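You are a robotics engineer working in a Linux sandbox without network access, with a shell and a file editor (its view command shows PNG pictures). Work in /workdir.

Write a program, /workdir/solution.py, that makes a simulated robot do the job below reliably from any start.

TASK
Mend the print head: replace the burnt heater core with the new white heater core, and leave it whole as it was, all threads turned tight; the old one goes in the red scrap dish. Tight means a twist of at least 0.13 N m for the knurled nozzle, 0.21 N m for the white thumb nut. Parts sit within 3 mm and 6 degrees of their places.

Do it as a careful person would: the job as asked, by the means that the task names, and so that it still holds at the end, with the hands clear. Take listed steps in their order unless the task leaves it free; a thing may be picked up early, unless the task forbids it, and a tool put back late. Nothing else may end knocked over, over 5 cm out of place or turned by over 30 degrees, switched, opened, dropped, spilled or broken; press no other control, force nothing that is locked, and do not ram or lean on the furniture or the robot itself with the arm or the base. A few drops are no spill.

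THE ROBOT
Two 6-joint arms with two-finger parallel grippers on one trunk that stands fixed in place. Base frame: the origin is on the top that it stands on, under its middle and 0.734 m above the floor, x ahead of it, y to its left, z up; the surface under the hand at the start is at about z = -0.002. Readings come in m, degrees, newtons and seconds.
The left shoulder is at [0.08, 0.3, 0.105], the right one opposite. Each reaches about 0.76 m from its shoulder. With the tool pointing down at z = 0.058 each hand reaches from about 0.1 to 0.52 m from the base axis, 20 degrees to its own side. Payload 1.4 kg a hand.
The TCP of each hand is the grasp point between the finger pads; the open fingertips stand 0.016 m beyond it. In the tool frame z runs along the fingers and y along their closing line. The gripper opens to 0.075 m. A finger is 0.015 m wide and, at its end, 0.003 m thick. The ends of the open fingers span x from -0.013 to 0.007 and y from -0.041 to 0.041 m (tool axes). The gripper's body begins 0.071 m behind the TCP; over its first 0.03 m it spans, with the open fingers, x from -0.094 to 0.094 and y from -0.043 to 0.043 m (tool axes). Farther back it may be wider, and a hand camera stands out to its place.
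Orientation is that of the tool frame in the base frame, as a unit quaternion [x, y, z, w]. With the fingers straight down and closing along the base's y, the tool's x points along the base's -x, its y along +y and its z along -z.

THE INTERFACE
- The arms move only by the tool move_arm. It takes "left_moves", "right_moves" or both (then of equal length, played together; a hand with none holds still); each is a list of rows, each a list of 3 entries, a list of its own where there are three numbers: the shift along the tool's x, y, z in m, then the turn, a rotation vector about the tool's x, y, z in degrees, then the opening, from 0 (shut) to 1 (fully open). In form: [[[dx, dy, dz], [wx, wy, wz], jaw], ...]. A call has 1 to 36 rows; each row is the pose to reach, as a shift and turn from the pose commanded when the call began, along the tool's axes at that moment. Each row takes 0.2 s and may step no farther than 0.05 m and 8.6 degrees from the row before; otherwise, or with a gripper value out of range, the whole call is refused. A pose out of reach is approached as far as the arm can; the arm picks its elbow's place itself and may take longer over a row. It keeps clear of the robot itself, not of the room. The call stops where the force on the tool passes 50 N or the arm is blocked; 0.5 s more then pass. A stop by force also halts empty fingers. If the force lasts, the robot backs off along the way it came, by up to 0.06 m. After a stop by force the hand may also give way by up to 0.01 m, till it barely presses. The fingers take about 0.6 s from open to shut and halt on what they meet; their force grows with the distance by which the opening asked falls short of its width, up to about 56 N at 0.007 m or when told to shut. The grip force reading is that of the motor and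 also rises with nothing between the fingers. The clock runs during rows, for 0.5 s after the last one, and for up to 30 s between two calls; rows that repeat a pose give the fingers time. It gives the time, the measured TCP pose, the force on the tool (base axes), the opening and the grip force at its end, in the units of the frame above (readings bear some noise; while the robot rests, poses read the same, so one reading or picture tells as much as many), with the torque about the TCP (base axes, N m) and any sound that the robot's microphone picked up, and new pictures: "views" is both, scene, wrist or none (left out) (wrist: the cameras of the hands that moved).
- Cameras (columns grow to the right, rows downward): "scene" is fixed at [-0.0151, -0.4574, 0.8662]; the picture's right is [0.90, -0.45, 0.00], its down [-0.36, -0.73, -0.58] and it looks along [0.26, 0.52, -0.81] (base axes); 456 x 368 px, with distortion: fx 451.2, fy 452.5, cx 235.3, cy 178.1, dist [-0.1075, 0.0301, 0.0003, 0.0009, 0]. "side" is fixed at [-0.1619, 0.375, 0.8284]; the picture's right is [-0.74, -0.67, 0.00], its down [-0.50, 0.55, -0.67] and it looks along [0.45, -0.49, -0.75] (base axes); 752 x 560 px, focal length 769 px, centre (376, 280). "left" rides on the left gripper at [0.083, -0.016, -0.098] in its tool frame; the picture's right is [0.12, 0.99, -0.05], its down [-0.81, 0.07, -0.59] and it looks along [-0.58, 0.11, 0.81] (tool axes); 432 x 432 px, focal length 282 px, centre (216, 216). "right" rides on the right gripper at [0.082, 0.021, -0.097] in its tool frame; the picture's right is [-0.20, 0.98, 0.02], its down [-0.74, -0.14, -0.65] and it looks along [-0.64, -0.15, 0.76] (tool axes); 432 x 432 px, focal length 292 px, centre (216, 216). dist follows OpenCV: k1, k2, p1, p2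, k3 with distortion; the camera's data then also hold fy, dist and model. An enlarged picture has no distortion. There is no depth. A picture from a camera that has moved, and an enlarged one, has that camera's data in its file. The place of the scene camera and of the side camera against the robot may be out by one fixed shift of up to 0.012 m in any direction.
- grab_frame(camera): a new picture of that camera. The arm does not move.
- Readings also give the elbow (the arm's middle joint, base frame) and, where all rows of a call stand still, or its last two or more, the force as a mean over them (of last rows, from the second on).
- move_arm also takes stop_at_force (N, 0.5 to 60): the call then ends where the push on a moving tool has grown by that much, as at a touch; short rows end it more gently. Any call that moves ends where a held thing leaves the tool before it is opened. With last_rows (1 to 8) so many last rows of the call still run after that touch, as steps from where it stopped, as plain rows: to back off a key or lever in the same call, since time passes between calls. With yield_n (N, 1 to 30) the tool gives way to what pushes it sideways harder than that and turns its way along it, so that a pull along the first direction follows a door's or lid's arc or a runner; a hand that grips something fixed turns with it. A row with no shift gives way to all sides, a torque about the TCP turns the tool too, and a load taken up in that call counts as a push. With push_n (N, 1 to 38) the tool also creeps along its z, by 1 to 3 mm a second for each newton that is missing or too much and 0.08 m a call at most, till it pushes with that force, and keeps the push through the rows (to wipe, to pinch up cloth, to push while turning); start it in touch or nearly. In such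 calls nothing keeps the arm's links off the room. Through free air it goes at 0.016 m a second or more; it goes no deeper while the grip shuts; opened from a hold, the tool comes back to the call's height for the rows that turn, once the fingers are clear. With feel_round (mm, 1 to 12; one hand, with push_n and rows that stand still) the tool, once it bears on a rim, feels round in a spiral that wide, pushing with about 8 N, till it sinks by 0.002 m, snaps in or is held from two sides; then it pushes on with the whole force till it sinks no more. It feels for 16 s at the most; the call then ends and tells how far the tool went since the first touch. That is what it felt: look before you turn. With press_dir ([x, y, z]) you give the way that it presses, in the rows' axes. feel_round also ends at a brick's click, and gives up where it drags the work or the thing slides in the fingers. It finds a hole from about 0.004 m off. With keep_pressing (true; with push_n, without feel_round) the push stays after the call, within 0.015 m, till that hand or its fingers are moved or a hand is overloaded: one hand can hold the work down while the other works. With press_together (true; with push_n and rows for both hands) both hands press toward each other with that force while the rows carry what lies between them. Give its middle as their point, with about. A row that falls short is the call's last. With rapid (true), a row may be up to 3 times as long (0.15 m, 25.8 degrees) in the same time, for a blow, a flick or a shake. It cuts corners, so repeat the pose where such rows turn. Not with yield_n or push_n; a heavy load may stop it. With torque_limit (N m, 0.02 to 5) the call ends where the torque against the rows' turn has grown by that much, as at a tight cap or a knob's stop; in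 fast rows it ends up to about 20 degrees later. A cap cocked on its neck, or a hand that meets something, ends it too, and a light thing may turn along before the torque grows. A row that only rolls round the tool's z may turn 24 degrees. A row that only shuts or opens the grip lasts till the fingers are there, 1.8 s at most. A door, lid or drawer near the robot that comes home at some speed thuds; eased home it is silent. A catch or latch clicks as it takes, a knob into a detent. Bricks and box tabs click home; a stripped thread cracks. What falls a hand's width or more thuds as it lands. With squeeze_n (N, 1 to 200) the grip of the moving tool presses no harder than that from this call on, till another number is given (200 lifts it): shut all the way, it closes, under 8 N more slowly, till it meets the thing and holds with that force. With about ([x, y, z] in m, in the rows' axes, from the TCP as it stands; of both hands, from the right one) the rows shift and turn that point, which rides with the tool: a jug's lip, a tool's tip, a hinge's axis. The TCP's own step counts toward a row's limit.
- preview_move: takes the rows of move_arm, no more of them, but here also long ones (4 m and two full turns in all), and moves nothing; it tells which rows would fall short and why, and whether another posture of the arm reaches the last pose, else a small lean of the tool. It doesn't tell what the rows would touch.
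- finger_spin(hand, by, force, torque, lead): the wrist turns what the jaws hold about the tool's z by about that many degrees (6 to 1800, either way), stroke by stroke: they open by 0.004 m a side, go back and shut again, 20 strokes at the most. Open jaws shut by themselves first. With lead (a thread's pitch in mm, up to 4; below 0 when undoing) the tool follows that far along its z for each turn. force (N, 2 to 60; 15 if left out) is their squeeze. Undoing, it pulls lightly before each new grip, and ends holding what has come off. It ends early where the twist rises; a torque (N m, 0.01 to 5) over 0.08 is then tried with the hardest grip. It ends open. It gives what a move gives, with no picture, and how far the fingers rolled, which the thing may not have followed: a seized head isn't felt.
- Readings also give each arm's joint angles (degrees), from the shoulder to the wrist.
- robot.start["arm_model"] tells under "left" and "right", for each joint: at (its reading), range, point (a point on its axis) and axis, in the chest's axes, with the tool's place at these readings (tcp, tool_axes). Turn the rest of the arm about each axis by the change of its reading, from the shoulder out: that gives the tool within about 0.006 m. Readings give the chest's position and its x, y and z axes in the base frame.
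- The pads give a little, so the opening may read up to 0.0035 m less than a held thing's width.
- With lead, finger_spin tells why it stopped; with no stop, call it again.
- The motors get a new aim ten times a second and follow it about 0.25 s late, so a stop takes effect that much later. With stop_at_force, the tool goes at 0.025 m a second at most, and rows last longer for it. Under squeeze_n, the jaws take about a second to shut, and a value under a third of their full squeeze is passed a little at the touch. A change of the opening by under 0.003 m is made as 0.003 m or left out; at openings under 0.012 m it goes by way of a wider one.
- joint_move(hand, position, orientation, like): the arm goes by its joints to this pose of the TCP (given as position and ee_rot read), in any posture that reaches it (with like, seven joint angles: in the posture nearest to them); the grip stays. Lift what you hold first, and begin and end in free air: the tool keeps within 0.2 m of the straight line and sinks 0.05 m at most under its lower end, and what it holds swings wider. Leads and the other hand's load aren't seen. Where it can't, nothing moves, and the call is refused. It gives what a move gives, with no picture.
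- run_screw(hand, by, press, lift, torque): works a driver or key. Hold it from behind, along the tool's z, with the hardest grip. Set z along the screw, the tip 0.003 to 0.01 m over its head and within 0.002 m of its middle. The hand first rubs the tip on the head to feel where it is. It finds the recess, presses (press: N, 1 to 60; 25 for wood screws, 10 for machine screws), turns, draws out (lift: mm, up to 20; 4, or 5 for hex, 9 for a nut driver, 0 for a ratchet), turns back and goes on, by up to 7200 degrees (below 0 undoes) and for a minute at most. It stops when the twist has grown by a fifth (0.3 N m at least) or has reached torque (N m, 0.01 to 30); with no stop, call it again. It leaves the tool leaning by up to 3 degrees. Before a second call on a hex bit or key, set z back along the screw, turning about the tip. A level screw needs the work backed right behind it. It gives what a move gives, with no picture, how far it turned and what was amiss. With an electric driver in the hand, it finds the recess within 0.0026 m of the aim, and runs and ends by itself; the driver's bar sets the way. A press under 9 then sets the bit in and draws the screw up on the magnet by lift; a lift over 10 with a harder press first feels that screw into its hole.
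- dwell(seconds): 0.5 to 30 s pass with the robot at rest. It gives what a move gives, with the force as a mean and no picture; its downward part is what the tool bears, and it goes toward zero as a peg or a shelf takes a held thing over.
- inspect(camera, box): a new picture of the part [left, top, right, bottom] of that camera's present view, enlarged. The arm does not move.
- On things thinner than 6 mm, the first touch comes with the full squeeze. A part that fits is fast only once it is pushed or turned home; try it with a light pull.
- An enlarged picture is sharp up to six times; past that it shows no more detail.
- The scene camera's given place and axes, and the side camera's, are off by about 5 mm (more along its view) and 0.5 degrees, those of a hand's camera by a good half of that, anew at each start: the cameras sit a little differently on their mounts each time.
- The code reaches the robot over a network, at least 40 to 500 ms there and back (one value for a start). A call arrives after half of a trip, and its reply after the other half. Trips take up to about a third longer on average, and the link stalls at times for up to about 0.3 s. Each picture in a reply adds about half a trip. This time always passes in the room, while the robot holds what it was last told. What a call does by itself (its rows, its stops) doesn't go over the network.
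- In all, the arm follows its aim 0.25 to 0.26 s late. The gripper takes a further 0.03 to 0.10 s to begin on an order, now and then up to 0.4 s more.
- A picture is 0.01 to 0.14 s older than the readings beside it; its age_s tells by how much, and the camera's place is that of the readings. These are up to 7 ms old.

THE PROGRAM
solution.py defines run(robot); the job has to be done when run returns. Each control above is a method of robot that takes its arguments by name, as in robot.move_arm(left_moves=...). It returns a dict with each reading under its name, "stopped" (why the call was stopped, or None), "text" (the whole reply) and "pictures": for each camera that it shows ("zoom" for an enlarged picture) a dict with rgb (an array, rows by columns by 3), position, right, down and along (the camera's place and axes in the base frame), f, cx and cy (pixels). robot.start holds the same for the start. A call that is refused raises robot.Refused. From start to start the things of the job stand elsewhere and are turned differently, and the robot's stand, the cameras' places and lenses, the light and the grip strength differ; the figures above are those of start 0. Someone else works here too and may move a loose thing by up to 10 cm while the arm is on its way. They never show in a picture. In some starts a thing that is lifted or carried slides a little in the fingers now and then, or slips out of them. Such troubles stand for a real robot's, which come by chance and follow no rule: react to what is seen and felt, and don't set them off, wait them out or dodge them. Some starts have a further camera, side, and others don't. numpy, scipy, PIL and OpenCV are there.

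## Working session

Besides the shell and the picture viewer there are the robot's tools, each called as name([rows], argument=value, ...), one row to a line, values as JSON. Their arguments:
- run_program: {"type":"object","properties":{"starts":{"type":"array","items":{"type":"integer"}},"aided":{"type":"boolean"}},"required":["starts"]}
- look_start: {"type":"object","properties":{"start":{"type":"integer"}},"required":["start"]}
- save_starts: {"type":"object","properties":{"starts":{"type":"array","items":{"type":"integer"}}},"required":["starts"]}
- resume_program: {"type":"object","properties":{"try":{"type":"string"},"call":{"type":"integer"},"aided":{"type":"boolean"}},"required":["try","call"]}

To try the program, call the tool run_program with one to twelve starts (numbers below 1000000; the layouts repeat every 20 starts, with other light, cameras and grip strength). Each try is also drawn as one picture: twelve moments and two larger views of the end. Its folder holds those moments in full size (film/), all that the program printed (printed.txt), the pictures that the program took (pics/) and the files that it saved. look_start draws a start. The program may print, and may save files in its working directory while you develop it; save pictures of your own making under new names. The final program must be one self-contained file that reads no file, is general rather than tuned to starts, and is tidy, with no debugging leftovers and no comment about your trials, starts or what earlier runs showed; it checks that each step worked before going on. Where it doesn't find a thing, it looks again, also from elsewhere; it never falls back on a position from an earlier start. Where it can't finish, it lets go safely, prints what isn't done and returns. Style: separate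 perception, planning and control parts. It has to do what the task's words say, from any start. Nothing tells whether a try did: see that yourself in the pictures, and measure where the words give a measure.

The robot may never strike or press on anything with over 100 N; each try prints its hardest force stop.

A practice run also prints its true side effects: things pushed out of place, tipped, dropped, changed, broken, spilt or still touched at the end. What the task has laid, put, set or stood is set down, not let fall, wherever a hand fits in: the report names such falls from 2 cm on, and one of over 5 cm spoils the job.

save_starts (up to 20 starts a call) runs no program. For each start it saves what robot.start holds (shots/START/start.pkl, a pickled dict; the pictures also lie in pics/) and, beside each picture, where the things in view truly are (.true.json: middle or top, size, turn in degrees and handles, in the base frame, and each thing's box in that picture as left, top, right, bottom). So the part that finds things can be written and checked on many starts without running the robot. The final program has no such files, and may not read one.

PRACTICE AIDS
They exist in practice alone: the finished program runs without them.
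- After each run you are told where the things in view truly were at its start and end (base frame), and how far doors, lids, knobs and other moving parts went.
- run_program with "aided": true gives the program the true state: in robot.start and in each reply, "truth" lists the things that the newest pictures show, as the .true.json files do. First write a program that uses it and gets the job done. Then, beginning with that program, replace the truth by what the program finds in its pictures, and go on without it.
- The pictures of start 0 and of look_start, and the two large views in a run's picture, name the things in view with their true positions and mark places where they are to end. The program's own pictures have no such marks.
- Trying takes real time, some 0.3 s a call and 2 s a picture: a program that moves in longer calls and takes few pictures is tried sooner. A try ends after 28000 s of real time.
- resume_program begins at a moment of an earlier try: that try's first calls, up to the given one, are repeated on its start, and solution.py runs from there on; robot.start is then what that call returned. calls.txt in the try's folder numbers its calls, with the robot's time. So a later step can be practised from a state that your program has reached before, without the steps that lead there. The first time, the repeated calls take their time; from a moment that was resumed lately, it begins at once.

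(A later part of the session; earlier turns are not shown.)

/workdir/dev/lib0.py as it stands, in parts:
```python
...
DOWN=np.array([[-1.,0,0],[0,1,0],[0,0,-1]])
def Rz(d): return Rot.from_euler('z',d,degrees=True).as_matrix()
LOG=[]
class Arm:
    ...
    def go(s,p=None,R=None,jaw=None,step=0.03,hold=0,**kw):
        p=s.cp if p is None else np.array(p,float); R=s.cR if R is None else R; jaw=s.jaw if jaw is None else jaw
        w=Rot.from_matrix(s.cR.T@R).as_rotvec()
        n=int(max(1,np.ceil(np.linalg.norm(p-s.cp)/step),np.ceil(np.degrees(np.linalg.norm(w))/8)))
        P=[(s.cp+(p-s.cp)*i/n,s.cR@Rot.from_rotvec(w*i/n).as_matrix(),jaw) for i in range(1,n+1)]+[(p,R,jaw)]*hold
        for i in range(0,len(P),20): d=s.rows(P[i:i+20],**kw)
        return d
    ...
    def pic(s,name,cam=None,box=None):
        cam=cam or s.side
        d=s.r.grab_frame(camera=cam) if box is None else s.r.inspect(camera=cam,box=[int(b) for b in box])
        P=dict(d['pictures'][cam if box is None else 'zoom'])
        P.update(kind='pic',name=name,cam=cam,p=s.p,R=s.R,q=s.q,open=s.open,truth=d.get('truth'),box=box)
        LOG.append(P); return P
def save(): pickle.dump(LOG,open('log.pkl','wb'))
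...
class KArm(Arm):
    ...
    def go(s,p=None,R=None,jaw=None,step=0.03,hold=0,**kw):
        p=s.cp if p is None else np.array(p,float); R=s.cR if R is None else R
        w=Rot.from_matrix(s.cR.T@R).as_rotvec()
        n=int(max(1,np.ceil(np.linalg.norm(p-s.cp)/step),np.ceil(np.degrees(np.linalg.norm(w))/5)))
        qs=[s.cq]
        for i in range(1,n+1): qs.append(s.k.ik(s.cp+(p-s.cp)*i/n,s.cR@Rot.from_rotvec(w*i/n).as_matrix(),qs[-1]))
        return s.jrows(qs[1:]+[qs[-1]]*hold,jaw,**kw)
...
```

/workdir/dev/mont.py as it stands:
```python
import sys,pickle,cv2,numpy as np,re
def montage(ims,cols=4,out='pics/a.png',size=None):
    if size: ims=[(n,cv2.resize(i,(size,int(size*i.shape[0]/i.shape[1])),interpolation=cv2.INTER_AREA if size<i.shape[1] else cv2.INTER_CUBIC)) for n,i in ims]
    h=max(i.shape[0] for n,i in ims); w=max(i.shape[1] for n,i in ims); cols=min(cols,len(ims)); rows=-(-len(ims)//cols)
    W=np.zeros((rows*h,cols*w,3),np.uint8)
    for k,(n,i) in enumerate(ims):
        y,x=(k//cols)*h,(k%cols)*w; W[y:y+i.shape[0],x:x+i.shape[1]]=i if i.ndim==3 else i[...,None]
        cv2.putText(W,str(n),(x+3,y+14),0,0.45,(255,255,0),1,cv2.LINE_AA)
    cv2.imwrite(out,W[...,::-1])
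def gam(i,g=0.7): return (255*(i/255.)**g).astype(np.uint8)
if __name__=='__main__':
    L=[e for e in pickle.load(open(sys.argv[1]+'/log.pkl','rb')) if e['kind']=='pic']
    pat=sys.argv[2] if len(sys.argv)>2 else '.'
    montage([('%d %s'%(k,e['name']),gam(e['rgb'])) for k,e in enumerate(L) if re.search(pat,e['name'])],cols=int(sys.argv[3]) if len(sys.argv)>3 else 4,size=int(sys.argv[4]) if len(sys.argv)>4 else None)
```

```bash
cd /workdir; for s in 0 16; do head -22 runs/005_start$s/printed.txt | sed 's/ T .*//'; done; python3 dev/mont.py runs/005_start16 'y.*z' 4
```

```text
up t1.4 e [-0.1 -0.  -1. ] dq [ 0.11  0.29 -0.07  0.17  0.1   0.1 ] F [4.1 0.  2.6]
over t13.7 e [-0.4 -1.8 -0.4] dq [-0.1  -0.62  0.93 -0.5   0.1   0.1 ] F [-1.3 -0.8 -1.3]
yaw0 t15.3 e [ 0.  -1.1  1. ] dq [-0.1  -0.3   0.18  0.   -0.    0.1 ] F [-0.4  0.4  1.2]
yaw35 t19.6 e [ 0.7 -0.6 -2.8] dq [-0.13  0.36  0.21 -0.1  -0.01  0.03] F [1.3 1.3 0.3]
yaw70 t23.8 e [ 0.6 -0.8 -2.3] dq [-0.15  0.14  0.2  -0.14  0.1   0.15] F [1.2 0.8 0.5]
yaw100 t27.9 e [ 0.3 -0.8 -1.7] dq [0.01 0.19 0.13 0.08 0.1  0.02] F [-1.3 -0.3  0.5]
yaw50 t32.6 e [-0.7 -0.2 -0.8] dq [ 0.05 -0.28  0.49 -0.3   0.01 -0.1 ] F [-1.2 -1.1 -1.3]
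yaw0 t37.5 e [-0.7  0.6 -0.7] dq [ 0.2  -0.1   0.18 -0.1   0.1  -0.2 ] F [ 1.   1.1 -0.4]
yaw-35 t41.7 e [-0.4 -0.1 -1.9] dq [ 0.13  0.16  0.11  0.    0.11 -0.13] F [-0.1  0.5  0.7]
yaw-70 t45.7 e [-0.7 -0.6 -1.9] dq [-0.06  0.06  0.28 -0.04 -0.   -0.25] F [-2.1  0.  -1. ]
yaw-100 t49.8 e [-0.2  0.4 -2.2] dq [ 0.07  0.6  -0.39  0.39 -0.   -0.02] F [1.8 2.1 0.1]
yaw-50 t54.5 e [ 1.2 -1.2  0.1] dq [-0.26  0.03 -0.12  0.2   0.09  0.1 ] F [-1.  -1.6 -0.5]
yaw0 t59.4 e [-0.6 -1.   0.2] dq [-0.1  -0.1  -0.02  0.2   0.1   0.3 ] F [-0.8 -0.7 -0.8]
free t64.0 e [ 1.   0.8 -0.2] dq [ 0.28  0.44 -0.39  0.16  0.1   0.07] F [1.1 0.6 0.2]
dither 0.0 0 1 t66.8 e [0.2 0.4 0.8] dq [ 0.28 -0.06 -0.19  0.16  0.3   0.47] F [ 1.4 -0.8  1.3]
dither 0.0 0 1 t69.5 e [-0.5 -0.4 -0.7] dq [ 0.18  0.44 -0.19  0.36  0.3  -0.13] F [-0.7  1.4 -0.7]
dither 0.0 0 1 t72.5 e [-1.   0.2  0.4] dq [ 0.18 -0.36  0.21 -0.04  0.1  -0.03] F [-1.1  0.4 -0.5]
dither 0.0 0 1 t75.3 e [ 0.5 -0.8  0.8] dq [-0.02 -0.26  0.01 -0.14  0.2   0.17] F [-0.7 -0.4 -0.6]
dither 0.0 0 2 t78.2 e [-1.1 -0.3 -0.1] dq [ 0.18 -0.16  0.11  0.16  0.4   0.17] F [1.6 0.  0.5]
dither 0.0 0 2 t80.8 e [ 0.  -0.3  1.5] dq [ 0.08 -0.16 -0.29  0.26  0.1  -0.13] F [ 1.  -0.6 -0.8]
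dither 0.0 0 2 t83.5 e [-0.5 -0.5 -1.4] dq [ 0.08  0.14  0.21 -0.14  0.2   0.07] F [ 0.   0.8 -0.9]
dither 0.0 0 2 t86.2 e [-0.8  0.2  0.8] dq [ 0.08 -0.06 -0.19  0.36  0.1   0.17] F [-0.3 -0.6 -0.2]
up t1.5 e [1.8 0.2 0.7] dq [ 0.    0.49 -0.74  0.34  0.1  -0.1 ] F [ 3.2 -0.1  1.6]
over t13.4 e [-0.4  0.2 -0.2] dq [-0.05 -0.45  0.53 -0.4   0.    0.1 ] F [-3.7  1.4 -1.7]
yaw0 t14.9 e [-0.1 -0.   1.2] dq [-0.05 -0.47  0.31 -0.3  -0.1  -0.  ] F [ 0.3  0.  -0.5]
yaw35 t19.5 e [ 0.8 -0.6 -0.8] dq [ 0.17  0.21  0.02 -0.2   0.11 -0.23] F [ 0.6 -0.6 -0.5]
yaw70 t23.7 e [ 0.5 -0.2 -0.5] dq [ 0.04  0.25 -0.16  0.    0.   -0.4 ] F [ 1.3 -0.9 -0.6]
yaw100 t27.6 e [ 0.3 -0.8 -0.3] dq [ 0.14  0.4  -0.45  0.35  0.   -0.21] F [2.5 0.1 1.2]
yaw50 t32.5 e [0.1 1.8 0.9] dq [-0.24 -0.3   0.16  0.   -0.01  0.18] F [-1.6  0.2 -0.9]
yaw0 t37.5 e [0.6 1.4 0.5] dq [-0.25 -0.07 -0.09  0.1   0.    0.1 ] F [-1.4  1.2 -1.4]
yaw-35 t41.8 e [ 1.3 -0.3 -0.9] dq [-0.08  0.41 -0.38  0.1   0.09  0.53] F [1.9 0.1 0.6]
yaw-70 t45.9 e [ 0.4  1.2 -1.5] dq [-0.15  0.25  0.04 -0.1   0.2   0.1 ] F [ 0.7 -0.5  0.7]
yaw-100 t50.1 e [ 1.7  0.7 -0.7] dq [-0.24  0.5  -0.46  0.15  0.1   0.21] F [ 0.4 -0.3  1. ]
yaw-50 t54.7 e [ 0.3 -0.3  0.3] dq [ 0.03  0.   -0.14  0.    0.01 -0.08] F [-1.9  0.1 -1. ]
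yaw0 t59.7 e [-0.6 -1.   0.5] dq [ 0.25 -0.07  0.01  0.    0.   -0.1 ] F [ 0.2 -0.7 -0.6]
free t63.6 e [ 0.6 -1.5  0.3] dq [ 0.37  0.43 -0.46  0.32  0.   -0.13] F [ 1.3 -0.9  0.4]
dither 0.0 0 1 t66.5 e [ 0.6 -1.6  0. ] dq [ 0.37 -0.27  0.14 -0.38  0.1   0.47] F [0.8 0.4 0.2]
dither 0.0 0 1 t69.3 e [ 0.2 -0.1 -0.6] dq [ 0.07  0.13 -0.06  0.02  0.1  -0.23] F [ 0.2 -1.2  0.3]
dither 0.0 0 1 t72.1 e [-0.9 -0.2  0.5] dq [ 0.17 -0.37  0.24  0.02  0.1   0.07] F [-0.9  0.5 -0.8]
dither 0.0 0 1 t74.9 e [1.5 1.5 1.8] dq [-0.23 -0.07 -0.36  0.02  0.1  -0.13] F [-0.1 -0.4  0.6]
dither 0.0 0 2 t77.7 e [-1.6  0.6 -0.7] dq [-0.13 -0.27  0.44 -0.08  0.   -0.13] F [-1.6  0.1 -1. ]
dither 0.0 0 2 t80.5 e [-0.3 -0.1  0.1] dq [ 0.07 -0.17  0.14 -0.18  0.   -0.03] F [0.7 0.  0.7]
dither 0.0 0 2 t83.3 e [ 0.4 -0.  -2. ] dq [ 0.07  0.13  0.34 -0.38  0.1  -0.13] F [0.2 0.1 0. ]
dither 0.0 0 2 t86.1 e [-0.4 -0.5  0.7] dq [-0.03 -0.27  0.04  0.02 -0.2  -0.03] F [-1.2  0.3 -0.6]
```

View /workdir/pics/a.png

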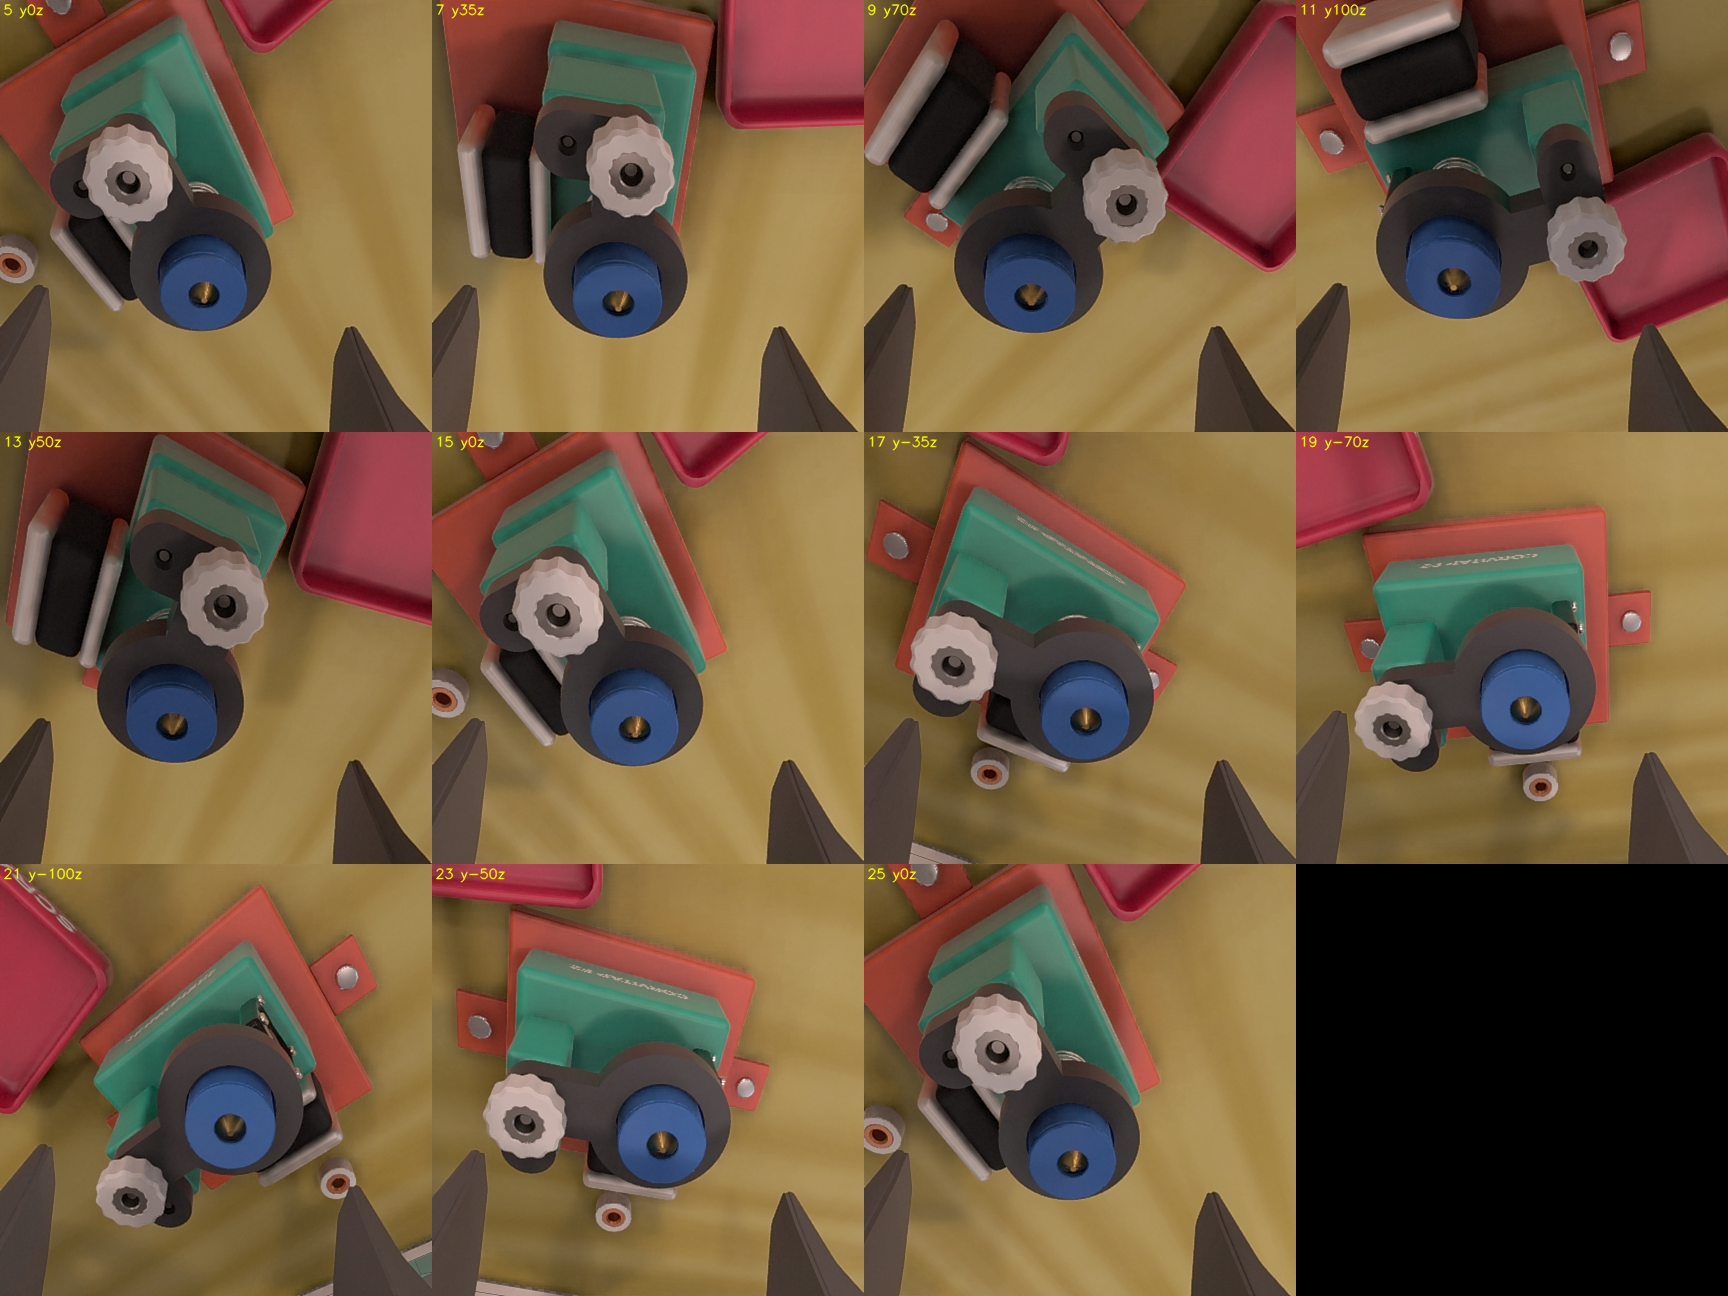

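```bash
cd /workdir
cat dev/lib0.py > solution.py; cat >> solution.py <<'E'
def zoom(a,name,cam,P,X,rad):
    v=np.array(X)-P['position']; d=v@P['along']; u=P['f']*np.array([v@P['right'],v@P['down']])/d+[P['cx'],P['cy']]; h=rad*P['f']/d
    H,W=P['rgb'].shape[:2]; u=np.clip(u,h,[W-h,H-h])
    return a.pic(name,cam,[u[0]-h,u[1]-h,u[0]+h,u[1]+h])
def run(robot):
    LOG.append(dict(kind='start',start=dict(robot.start)))
    a=KArm(robot,'right'); S=robot.start['pictures']['side']
    for y,j in ((42,1),(42,0),(-3,0.3),(-48,0.3),(-48,0),(87,1)):
        a.go([0.36,-0.27,0.08],Rz(y)@DOWN,jaw=j,hold=3); zoom(a,'s%d_%.1f'%(y,j),'side',S,a.p+[0,0,0.025],0.06)
    a.go([0.33,-0.3,0.06],Rz(-40)@DOWN,jaw=1,hold=3); P=a.pic('full')
    for j in (1,0.3):
        a.go(jaw=j,hold=3)
        for sg in (-1,1): zoom(a,'tip%.1f_%d'%(j,sg),'right',P,a.p+a.R@[0,sg*0.0375*j,0.006],0.018)
    save()
E
```

```text
(no output)
```

run_program(starts=[0])

```text
start 0: the program ran to its end; ended at 41 s after 22 calls; force stops 0; side effects: none; picture: runs/006_start0/film.png
truly, at the start (base frame, m): white heater core middle [0.224, 0.083, 0.004], turned 162.0 degrees; black fan duct middle [0.293, -0.03, 0.085], turned -84.0 degrees; knurled nozzle middle [0.291, -0.017, 0.095], turned -168.0 degrees; silicone cover middle [0.291, -0.017, 0.088], turned -84.0 degrees; white thumb nut middle [0.295, -0.058, 0.097], turned 180.0 degrees; red scrap dish top [0.216, -0.106, 0.002], turned 23.0 degrees; fan bracket middle [0.341, 0.295, 0.007], turned -15.0 degrees; yellow thumb nut middle [0.251, 0.264, 0.004], turned -116.0 degrees; silica bead jar middle [0.55, -0.385, 0.059], turned -154.0 degrees; yellow thumb nut middle [0.25, 0.361, 0.004], turned -100.0 degrees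; control board leaflet middle [0.554, 0.507, 0.141], turned -84.0 degrees; blue heat sink middle [0.203, 0.44, 0.011], turned -63.0 degrees; red scrap dish middle [0.216, -0.106, 0.01], turned 23.0 degrees; distilled water bottle middle [0.688, -0.376, 0.098], turned -90.0 degrees; print head leaflet middle [0.513, 0.003, 0.141], turned -87.0 degrees; heat sink strip middle [0.166, 0.507, 0.001], turned -63.0 degrees
truly, at the end (base frame, m): white heater core middle [0.224, 0.083, 0.004], turned 162.0 degrees; black fan duct middle [0.293, -0.03, 0.085], turned -84.0 degrees; knurled nozzle middle [0.291, -0.017, 0.095], turned -168.0 degrees; silicone cover middle [0.291, -0.017, 0.088], turned -84.0 degrees; white thumb nut middle [0.295, -0.058, 0.097], turned 180.0 degrees; red scrap dish top [0.216, -0.106, 0.002], turned 23.0 degrees; fan bracket middle [0.341, 0.295, 0.007], turned -15.0 degrees; yellow thumb nut middle [0.251, 0.264, 0.004], turned -116.0 degrees; yellow thumb nut middle [0.25, 0.361, 0.004], turned -100.0 degrees; red scrap dish middle [0.216, -0.106, 0.01], turned 23.0 degrees; silica bead jar middle [0.55, -0.385, 0.059], turned -154.0 degrees; control board leaflet middle [0.554, 0.507, 0.141], turned -84.0 degrees; blue heat sink middle [0.203, 0.44, 0.011], turned -63.0 degrees; print head leaflet middle [0.513, 0.003, 0.141], turned -87.0 degrees; heat sink strip middle [0.166, 0.507, 0.001], turned -63.0 degrees; stepper driver middle [0.365, 0.614, 0.003], turned -84.0 degrees
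```

```bash
cd /workdir; R=$(ls -d runs/* | tail -1); echo $R; python3 dev/mont.py $R 's|tip' 4 440
```

```text
runs/006_start0
```

View /workdir/pics/a.png

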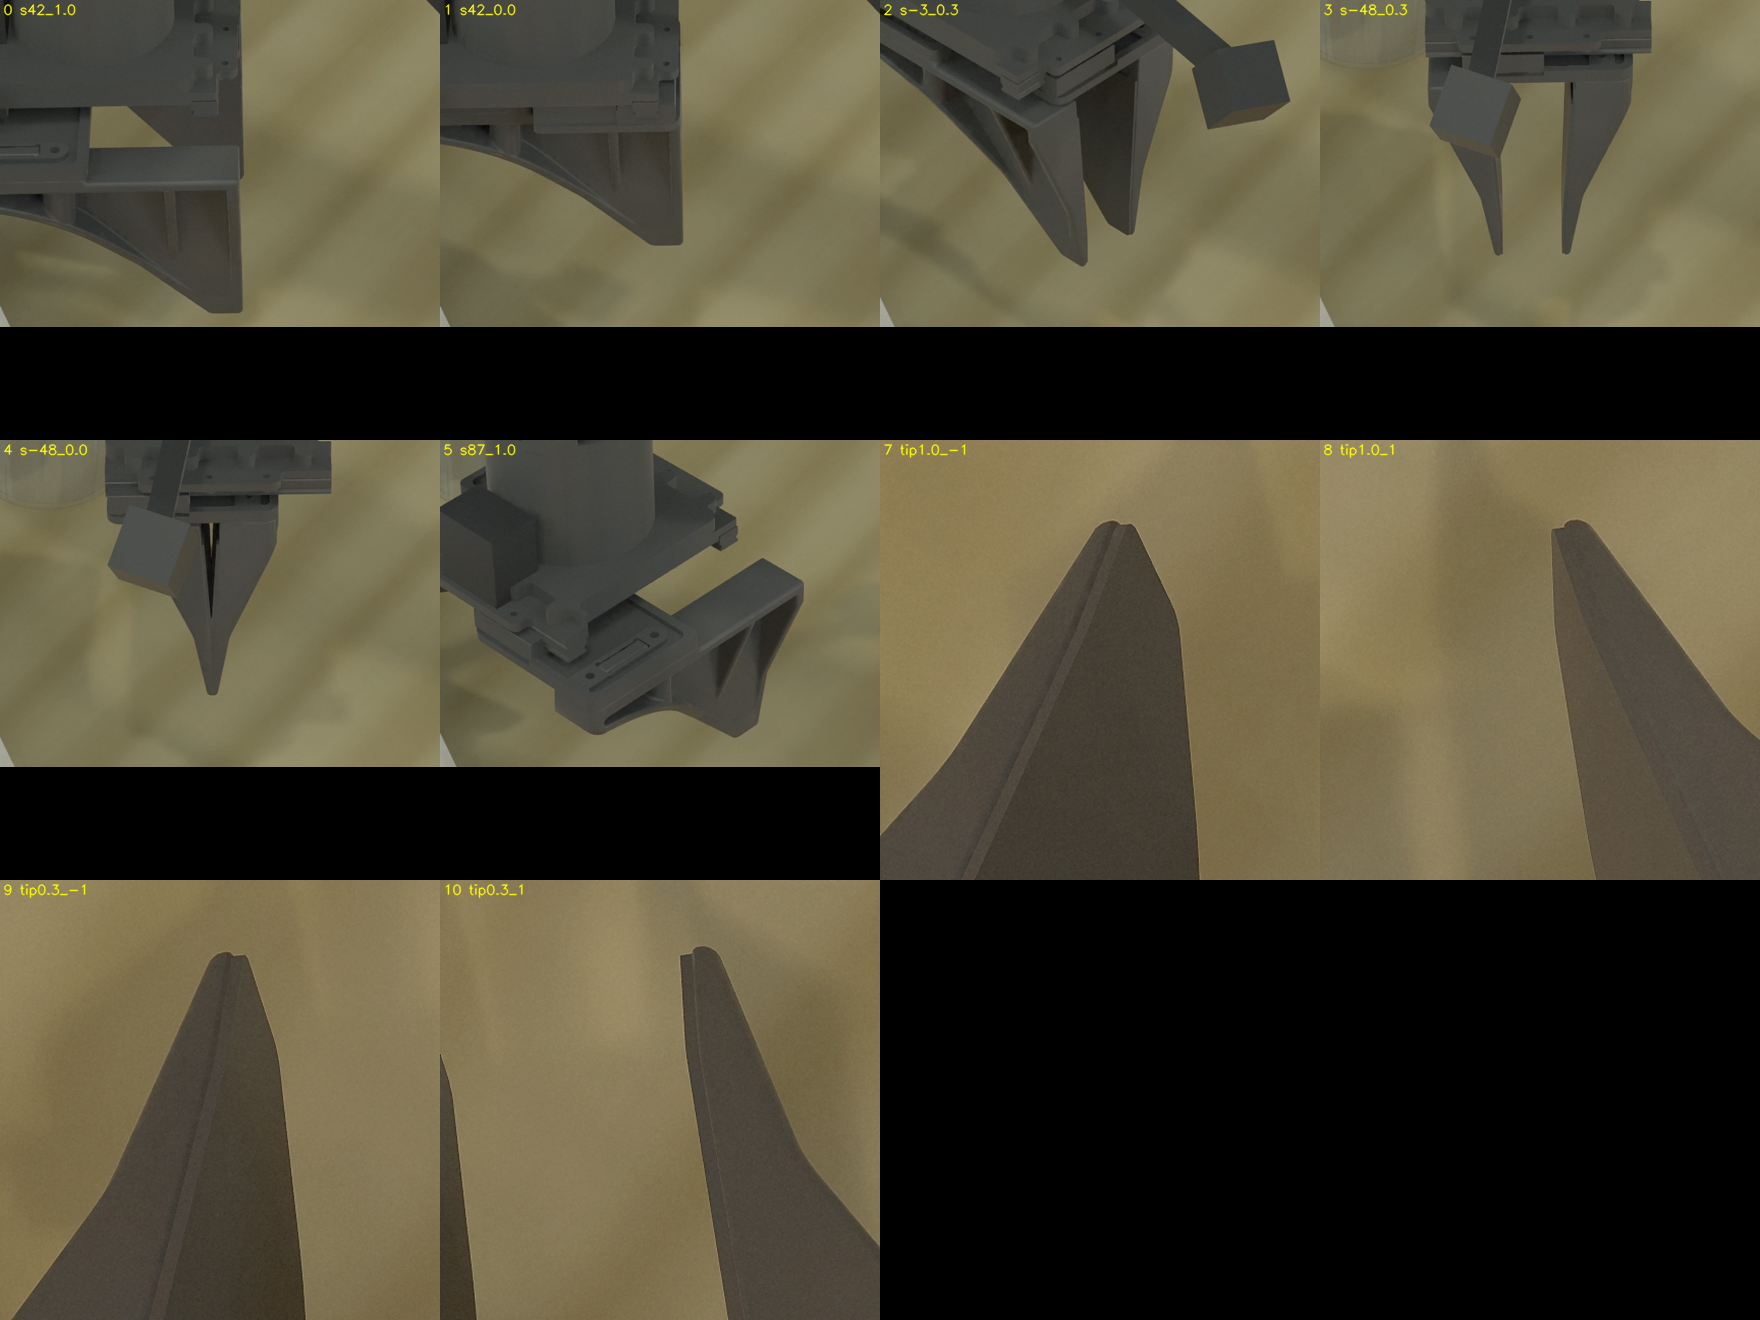

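```bash
cd /workdir; python3 -c "
import json,numpy as np,pickle
np.set_printoptions(precision=1,suppress=True)
P={k:np.array(v) for k,v in json.load(open('runs/002_start0/pics/005_zoom.json')).items()}
a=np.radians(-84); RH=np.array([[np.cos(a),-np.sin(a),0],[np.sin(a),np.cos(a),0],[0,0,1]])
def ray(u,v): return RH.T@(P['right']*(u-P['cx'])/P['f']+P['down']*(v-P['cy'])/P['f']+P['along'])
C=RH.T@(P['position']-[0.291,-0.017,-0.002])*1e3
def at(u,v,z): d=ray(u,v); return C+d*(z-C[2])/d[2]
C[:2]-=at(366,174,102)[:2]
def h(u,v,X): d=ray(u,v); t=(X[:2]-C[:2])@d[:2]/(d[:2]@d[:2]); return (C+t*d)[2]
print('nut',at(459,78,105))
b=at(390,544,0); z=h(388,512,b); print('plate',b,z,at(131,360,z),at(601,292,z))
b=at(390,463,z); z2=h(388,412,b); print('body',b,z2,at(257,315,z2),at(556,238,z2))
print('tab',at(175,490,3),at(232,530,3),at(227,480,6),at(242,480,6))
b=at(470,241,z2); print('post',b,h(468,170,b),at(509,200,z2),at(510,132,82),at(381,115,82))
b=at(212,332,z); z3=h(203,252,b); print('motor',b,z3,at(185,240,z3),at(278,152,z3),at(248,283,z3),at(262,293,z3))
b=at(363,368,z2); z4=h(358,312,b); print('fan',b,z4,at(379,350,z2),at(294,322,z2))
print('pin',at(412,80,92),at(384,80,92))
L=[e for e in pickle.load(open('runs/006_start0/log.pkl','rb')) if e['kind']=='pic']
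for k,pts,y in ((7,[(238,84),(252,84),(294,180),(314,430),(100,430)],-37.5),(9,[(232,75),(243,75),(272,170),(300,430),(155,430)],-11.4)):
    e=L[k]; c=e['R'].T@(e['position']-e['p'])*1e3
    for u,v in pts:
        d=e['R'].T@(e['right']*(u-e['cx'])/e['f']+e['down']*(v-e['cy'])/e['f']+e['along']); print(k,c+d*(y-c[1])/d[1], c+d*(5-c[0])/d[0], c+d*(16-c[2])/d[2])
e=L[1]; c=e['R'].T@(e['position']-e['p'])*1e3
for u,v in [(243,243),(212,243),(240,130),(150,200),(80,163),(0,140)]:
    u*=752/440; v*=752/440
    d=e['R'].T@(e['right']*(u-e['cx'])/e['f']+e['down']*(v-e['cy'])/e['f']+e['along']); print(c+d*(0-c[1])/d[1])
"

```

```text
nut [ 40.2  -0.7 105. ]
plate [-40.2 -33.9   0. ] 16.20576331013706 [-43.3  59.4  16.2] [ 57.5 -36.2  16.2]
body [-26.8 -24.2  16.2] 41.000844580208536 [-22.2  26.6  41. ] [ 50.5 -25.3  41. ]
tab [-63.9  26.    3. ] [-64.5   3.9   3. ] [-53.8  14.7   6. ] [-51.3  11.2   6. ]
post [34.9 -5.8 41. ] 73.48886449251938 [53.7 -5.6 41. ] [ 47.9 -11.8  82. ] [31.2 21.6 82. ]
motor [-21.7  47.   16.2] 54.0319972728156 [-20.8  53.4  54. ] [19.9 53.1 54. ] [-21.9  28.8  54. ] [-22.2  23.3  54. ]
fan [-18.7  -9.5  41. ] 67.13505939681158 [-11.1  -9.2  41. ] [-17.8  16.5  41. ]
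pin [40.3 16.9 92. ] [35.6 23.3 92. ]
7 [  3.9 -37.5  19.3] [  5.  -36.7  17.8] [  6.2 -35.8  16. ]
7 [  2.1 -37.5  21.7] [  5.  -35.3  17.4] [  6.  -34.6  16. ]
7 [ -8.9 -37.5  21.1] [  5.  -28.5   3.4] [ -4.9 -34.9  16. ]
7 [-24.  -37.5   3.6] [  5.  -21.4 -23.5] [-37.3 -44.9  16. ]
7 [  5.  -37.5 -21. ] [  5.  -37.5 -21.1] [-33.3 -66.6  16. ]
9 [  1.4 -11.4  23.2] [ 5.  -9.9 17.9] [ 6.3 -9.4 16. ]
9 [ -1.2 -11.4  26.7] [ 5.  -8.9 17.6] [ 6.1 -8.5 16. ]
9 [-12.3 -11.4  26.1] [ 5.  -5.3  3.9] [-4.4 -8.6 16. ]
9 [-28.5 -11.4   7. ] [  5.   -1.3 -24.1] [-38.2 -14.3  16. ]
9 [  5.2 -11.4 -22.7] [  5.  -11.5 -22.4] [-35.5 -29.   16. ]
[ 9.  -0.  13.2]
[-2.5  0.  13.2]
[  6.1   0.  -41.8]
[-25.9   0.   -8. ]
[-51.5   0.  -25.8]
[-80.4   0.  -36.6]
```

```bash
cd /workdir; cat > dev/vis0.py <<'E'
import numpy as np, cv2, pickle
from scipy.spatial import ConvexHull
from scipy.spatial.transform import Rotation as Rot
from scipy.ndimage import gaussian_filter1d
def frame(p=(0,0,0),w=(0,0,0)):
    T=np.eye(4); T[:3,:3]=cv2.Rodrigues(np.radians(np.array(w,float)))[0]; T[:3,3]=p; return T
def twist(T): return np.r_[T[:3,3],Rot.from_matrix(T[:3,:3]).as_rotvec(degrees=True)]
def inv(T): return np.linalg.inv(T)
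def apply(T,X): return np.asarray(X)@T[:3,:3].T+T[:3,3]
COL=dict(orange=(150,55,25),teal=(35,125,100),blue=(30,60,140),black=(38,38,40),white=(185,180,175),steel=(130,128,125),
         grey=(95,92,90),hole=(22,22,22),brass=(140,100,30),copper=(150,80,30),table=(125,105,65),finger=(55,52,50),burnt=(50,40,35))
MIX=np.array([[.2,.2,.2],[1,-1,0],[.5,.5,-1]],np.float32).T
def feat(rgb): return np.log(np.asarray(rgb,np.float32)+20)@MIX
class Solid:
    def __init__(s,name,col,V,w=1.0):
        s.name,s.col,s.V,s.w=name,col,np.array(V,float),w; s._pl=None
    @property
    def planes(s):
        if s._pl is None: s._pl=np.unique(np.round(ConvexHull(s.V).equations,6),axis=0)
        return s._pl
def lathe(prof,c=(0,0),n=48):
    a=np.arange(n)*2*np.pi/n
    return np.vstack([np.c_[c[0]+r*np.cos(a),c[1]+r*np.sin(a),np.full(n,z)] for r,z in prof])
def box(x0,x1,y0,y1,z0,z1,r):
    t=np.radians([0,30,60,90]); o=np.array([[np.cos(a)*np.cos(b),np.sin(a)*np.cos(b),np.sin(b)] for a in t for b in t[:3]]+[[0,0,1]])
    return np.vstack([np.array([x,y,z])+r*(o-1)*[i,j,k] for x,i in ((x0,-1),(x1,1)) for y,j in ((y0,-1),(y1,1)) for z,k in ((z0,-1),(z1,1))])
class Pic:
    def __init__(s,e):
        s.e=e; s.rgb=e['rgb']; s.f=e['f']; s.c=np.array([e['cx'],e['cy']])-0.5
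        s.T=np.eye(4); s.T[:3,:3]=Rot.from_matrix(np.c_[e['right'],e['down'],e['along']]).as_matrix(); s.T[:3,3]=np.array(e['position'])*1e3
        s.img=s.rgb.astype(np.float32); s.size=np.array(s.rgb.shape[1::-1])
        if 'p' in e: s.tool=np.eye(4); s.tool[:3,:3]=e['R']; s.tool[:3,3]=e['p']*1e3; s.open=e['open']*1e3
        hsv=cv2.cvtColor(s.rgb,cv2.COLOR_RGB2HSV); m=(hsv[...,0]>8)&(hsv[...,0]<35)&(hsv[...,1]>50)&(hsv[...,2]>60)&(s.img[...,0]<1.7*s.img[...,1])
        s.table=np.median(s.rgb[m],axis=0) if m.sum()>2000 else COL['table']
    def proj(s,X): return s.f*X[...,:2]/np.maximum(X[...,2:],5)+s.c
    def rays(s,u): return np.concatenate([(u-s.c)/s.f,np.ones(np.shape(u)[:-1]+(1,))],-1)
def cast(pic,items,u):
    """items: list of (solid, T body->camera, key). first solid hit at pixels u"""
    D=pic.rays(u); best=np.full(len(u),np.inf); idx=np.full(len(u),-1)
    for k,(S,T,_) in enumerate(items):
        uv=pic.proj(apply(T,S.V)); m=np.flatnonzero(((u>=uv.min(0))&(u<=uv.max(0))).all(1))
        if not len(m): continue
        Ti=inv(T); P=S.planes; den=D[m]@(Ti[:3,:3].T@P[:,:3].T); num=-(P[:,:3]@Ti[:3,3]+P[:,3])
        t=num/np.where(den==0,1e-12,den); t0=np.where(den<0,t,0).max(1); t1=np.where(den>=0,t,np.inf).min(1)
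        h=(t0<t1)&(t0<best[m]); best[m[h]]=t0[h]; idx[m[h]]=k
    return idx,best
def outline(pic,items,step=5.0,gap=2.5):
    R=[]
    for k,(S,T,_) in enumerate(items):
        if S.w<=0: continue
        Xc=apply(T,S.V)
        if Xc[:,2].min()<10: continue
        uv=pic.proj(Xc); i=cv2.convexHull(uv.astype(np.float32),returnPoints=False)[:,0]; j=np.roll(i,-1)
        d=uv[j]-uv[i]; L=np.hypot(*d.T)+1e-9; cum=np.r_[0,np.cumsum(L)]; n=int(np.clip(cum[-1]/step,12,400))
        s=(np.arange(n)+.5)*cum[-1]/n; e=np.searchsorted(cum,s)-1; t=(s-cum[e])/L[e]
        nrm=np.c_[d[e,1],-d[e,0]]/L[e,None]; u=uv[i[e]]+t[:,None]*d[e]
        t=t/Xc[j[e],2]/(t/Xc[j[e],2]+(1-t)/Xc[i[e],2])
        R.append(np.c_[np.full(n,k),i[e],j[e],t,u,nrm,S.V[i[e]]*(1-t[:,None])+S.V[j[e]]*t[:,None]])
    R=np.vstack(R); R=R[((R[:,4:6]>5)&(R[:,4:6]<pic.size-6)).all(1)]
    k=R[:,0].astype(int); u=R[:,4:6]; n=R[:,6:8]
    ids=cast(pic,items,np.vstack([u-0.3*n,u-gap*n,u+0.3*n,u+gap*n]))[0].reshape(4,-1)
    names=[S.col for S,_,_ in items]+['table']; cols=np.array([COL[c] for c in names[:-1]]+[pic.table]); names=np.array(names)
    ok=(ids[0]==k)&(names[ids[1]]==names[k])&(names[ids[2]]==names[ids[3]])
    dc=feat(cols[k])-feat(cols[ids[3]]); ok&=np.linalg.norm(dc,axis=1)>0.22
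    R=R[ok]
    return dict(k=k[ok],i=R[:,1].astype(int),j=R[:,2].astype(int),t=R[:,3],u=u[ok],n=n[ok],X=R[:,8:],dc=dc[ok],out=ids[3][ok])
def search(pic,O,reach):
    u,n=O['u'],O['n']; h=int(reach)+5; s=np.arange(-h,h+.1,.5); tg=np.c_[-n[:,1],n[:,0]]
    prof=0
    for o in (-2,-1,0,1,2):
        g=((u+o*tg)[:,None]+s[None,:,None]*n[:,None]).astype(np.float32)
        prof=prof+cv2.remap(pic.img,g[...,0],g[...,1],cv2.INTER_LINEAR,borderMode=cv2.BORDER_REPLICATE)/5
    G=-gaussian_filter1d(feat(prof),2.4,axis=1,order=1,mode='nearest')*2.4*2.5
    m=np.linalg.norm(O['dc'],axis=1); along=np.einsum('nsc,nc->ns',G,O['dc']/m[:,None])
    across=np.sqrt(np.maximum((G**2).sum(2)-along**2,0)); r=(along-0.35*across)/m[:,None]
    peak=(r>=np.roll(r,1,1))&(r>np.roll(r,-1,1))&(abs(s)<=reach)
    sc=np.where(peak,np.minimum(r,0.7)*np.exp(-0.5*(s/reach)**2),0); b=sc.argmax(1); N=np.arange(len(u)); good=(sc[N,b]>0.13)
    b=np.clip(b,8,len(s)-9); W=b[:,None]+np.arange(-8,9); pw=prof[N[:,None],W]
    d=pw[:,2:5].mean(1)-pw[:,-5:-2].mean(1); g=np.maximum(-np.diff(np.einsum('nsc,nc->ns',pw,d),axis=1),0)[:,2:-2]
    g=np.maximum(g-0.25*g.max(1,keepdims=True),0)+1e-9
    off=s[b]+(g*(np.arange(12)-5.5)*.5).sum(1)/g.sum(1)
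    O['m']=u+off[:,None]*n; O['good']=good; O['off']=off
    return O
def gauss_newton(res,x,sig,x0=None,iters=6,c=1.0,eps=1e-3,w=None):
    """res(x): pixel residuals; Cauchy loss of scale c; prior x0 +- sig"""
    x=np.array(x,float); x0=np.zeros(len(x)) if x0 is None else x0; sig=np.array(sig,float)
    for it in range(iters):
        r=res(x)
        if it%3==0: J=np.array([(res(x+eps*e)-r)/eps for e in np.eye(len(x))]).T
        W=(1 if w is None else w)/(1+(r/c)**2)**1.5/max(c,1)**2*0.3
        H=J.T@(J*W[:,None]); x=x-np.linalg.solve(H+np.diag(1/sig**2),J.T@(W*r)+(x-x0)/sig**2)
    return x,H
def fit(pic,bodies,poses,sig,x=None,reaches=(20,12,6,3),use=None):
    """bodies: {key:[solids]}; poses(x)->{key:T body->camera}"""
    x=np.zeros(len(sig)) if x is None else x
    for reach in reaches:
        P=poses(x); items=[(S,P[b],b) for b in bodies for S in bodies[b]]
        O=outline(pic,items); O['key']=np.array([it[2] for it in items])[O['k']]; O['w']=np.array([it[0].w for it in items])[O['k']]
        if use is not None: O={k:v[np.isin(O['key'],use)] for k,v in O.items()}
        if len(O['k'])<5: return x,None,O
        O=search(pic,O,reach); g=O['good']; groups=[(b,np.flatnonzero(O['key'][g]==b)) for b in bodies]
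        X,m,n=O['X'][g],O['m'][g],O['n'][g]
        def res(x):
            P=poses(x); Y=np.empty_like(X)
            for b,i in groups: Y[i]=apply(P[b],X[i])
            return ((pic.proj(Y)-m)*n).sum(1)
        for c in (reach/2,reach/4): x,H=gauss_newton(res,x,sig,c=c,w=O['w'][g])
    O['r']=np.full(len(g),99.); O['r'][g]=res(x); O['items']=items
    return x,H,O
def draw(pic,O,z=1):
    im=cv2.resize((255*(pic.rgb/255.)**0.7).astype(np.uint8),None,fx=z,fy=z,interpolation=cv2.INTER_CUBIC)
    for i,u in enumerate(O['u']):
        r=abs(O['r'][i]) if 'r' in O else 0
        cv2.circle(im,tuple(np.round(((u+.5)*z-.5)*16).astype(int)),16,(0,255,0) if r<1 else (255,255,0) if r<50 else (255,0,0),-1,cv2.LINE_AA,4)
    return im
def load(run): return [Pic(e) for e in pickle.load(open(run+'/log.pkl','rb')) if e['kind']=='pic']
E
cat > dev/model0.py <<'E'
D0=dict(px0=-42,px1=58,py0=-35,py1=60,pz=16,pr=1.5, bx0=-25,bx1=51,by0=-25,by1=26,bz=41,br=2.5,
 tx0=-64,tx1=80,ty0=3,ty1=24,tz=3,sx0=-53,sx1=69,sy=13.5,sr=4.3,sz=5,
 ox0=32,ox1=50,oy0=-8,oy1=24,oz=81,orr=2.,mx0=-21,mx1=21,my0=24,my1=29,my2=47,my3=53,mz=55,mr=2.,mi=0.7,
 fx0=-19,fx1=-11,fy=12.5,fz=67,hr=10.5,hz=77,
 nx=40.7,dr=24,dri=14,dz0=81.5,dz1=92,dw=8.3,dy=16,da=8.3,
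 cr=13,cz=102,chr=4.5,nr=10.6,nz0=98,nz1=105,ngr=6,nhr=3,nbr=7,
 gx=5.,gx0=-5.,gz=16.,gt=2.5,gk=6.0,gkz=-8.,gb=20.,gbz=-42.,gbx=-30.,gbxz=-8.,gcx=-55.,gcz=-28.,gp=0.8)
def head(D):
    d=type('D',(),D)
    return [Solid('plate','orange',box(d.px0,d.px1,d.py0,d.py1,0,d.pz,d.pr)),
      Solid('tab0','orange',box(d.tx0,d.px0+2,d.ty0,d.ty1,0,d.tz,.3)),Solid('tab1','orange',box(d.px1-2,d.tx1,d.ty0,d.ty1,0,d.tz,.3)),
      Solid('scr0','steel',lathe([(d.sr,d.tz),(d.sr,d.sz)],(d.sx0,d.sy),24),.5),Solid('scr1','steel',lathe([(d.sr,d.tz),(d.sr,d.sz)],(d.sx1,d.sy),24),.5),
      Solid('body','teal',box(d.bx0,d.bx1,d.by0,d.by1,d.pz,d.bz,d.br)),
      Solid('post','teal',box(d.ox0,d.ox1,d.oy0,d.oy1,d.bz-3,d.oz,d.orr)),
      Solid('m0','steel',box(d.mx0,d.mx1,d.my0,d.my1,d.pz,d.mz,d.mr),.3),
      Solid('m1','hole',box(d.mx0+d.mi,d.mx1-d.mi,d.my1,d.my2,d.pz,d.mz-d.mi,d.mr),.3),
      Solid('m2','steel',box(d.mx0,d.mx1,d.my2,d.my3,d.pz,d.mz,d.mr),.3),
      Solid('fan','hole',box(d.fx0,d.fx1,-d.fy,d.fy,d.bz,d.fz,1),.1),
      Solid('sink','steel',lathe([(d.hr,d.bz),(d.hr,d.hz)]),.1)]
def duct(D,n=24):
    d=type('D',(),D); S=[]
    for i in range(n):
        a=(i+np.array([0,.5,1]))*2*np.pi/n
        S.append(Solid('ring','black',[[r*np.cos(t),r*np.sin(t),z] for z in (d.dz0,d.dz1) for r,ts in ((d.dr,a),(d.dri,a[::2])) for t in ts]))
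    S.append(Solid('arm','black',[[x,y,z] for x in (d.dri+3,d.nx) for y in (-d.da,d.da) for z in (d.dz0,d.dz1)]))
    S.append(Solid('ear','black',np.vstack([lathe([(d.dw,d.dz0),(d.dw,d.dz1)],(d.nx,y),32) for y in (0,d.dy)])))
    return S
def cover(D):
    d=type('D',(),D)
    return [Solid('cover','blue',lathe([(d.cr,d.hz),(d.cr,d.cz)])),Solid('chole','hole',lathe([(d.chr,d.cz),(d.chr,d.cz+.02)]),.3)]
def nut(D):
    d=type('D',(),D); c=(d.nx,0)
    return [Solid('nut','white',lathe([(d.nr,d.nz0),(d.nr,d.nz1)],c),.3),Solid('boss','white',lathe([(d.nbr,d.dz1),(d.nbr,d.nz0)],c),.3),
      Solid('ngrey','grey',lathe([(d.ngr,d.nz1),(d.ngr,d.nz1+.02)],c),.3)]
def finger(D,sg):
    d=type('D',(),D); m=np.array([1,sg,1])
    return [Solid('tip','finger',m*[[d.gx,0,d.gz],[d.gx,d.gt,d.gz],[d.gx0,0,d.gz],[d.gx0,d.gt,d.gz],[d.gx,0,d.gkz],[d.gx,d.gk,d.gkz],[d.gbx,0,d.gbxz],[d.gbx,3,d.gbxz]]),
      Solid('root','finger',m*[[d.gx,0,d.gkz],[d.gx,d.gk,d.gkz],[d.gbx,0,d.gbxz],[d.gx,d.gb,d.gbz],[d.gx,0,-60],[d.gx,d.gb,-60],[d.gcx,0,d.gcz],[d.gcx,0,-60],[d.gcx,15,-60]],.3)]
E
cat > dev/t1.py <<'E'
import sys; sys.path.insert(0,'dev')
from vis0 import *; from mont import montage
exec(open('dev/model0.py').read())
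np.set_printoptions(precision=2,suppress=True,linewidth=170)
L=load('runs/005_start0'); TH=frame((291,-17,-2),(0,0,-84)); ims=[]
for p in L[4:16:2]+L[17::2][:2]:
    B=dict(head=head(D0)+duct(D0)+cover(D0)+nut(D0),fa=finger(D0,1),fb=finger(D0,-1)); E=inv(p.T)@p.tool
    def poses(x): return dict(head=E@inv(p.tool@frame(x[:3],x[3:6]))@TH,fa=E@frame((0,p.open/2,0)),fb=E@frame((0,-p.open/2,0)))
    x,H,O=fit(p,B,poses,[8,8,8,5,5,5],reaches=(40,30,20,12,8,6,4),use=['head'])
    print(p.e['name'],x,(abs(O['r'])<1).mean()); ims.append((p.e['name'],draw(p,O)))
montage(ims)
E
time python3 dev/t1.py
```

```text
y0 [  9.08 -16.35   2.25  -2.18   4.     0.95] 0.6586206896551724
y35 [15.7  -8.42  3.43 -3.91  2.29  1.39] 0.6838487972508591
y70 [16.73  2.68  5.58 -4.54 -0.22  1.61] 0.5892255892255892
y100 [13.1  11.94  6.03 -3.74 -3.09  1.02] 0.5283582089552239
y50 [16.12 -3.5   3.85 -4.32  1.18  1.45] 0.6319444444444444
y0 [  9.09 -15.2    1.69  -2.18   3.94   0.71] 0.65625
y-35z [-2.47 -5.5   1.01  5.53  5.45  1.83] 0.3134920634920635
y-70z [-1.18  1.27  2.54  1.7   4.55  1.11] 0.1663619744058501
real	0m2.241s
user	0m3.544s
sys	0m0.252s
```

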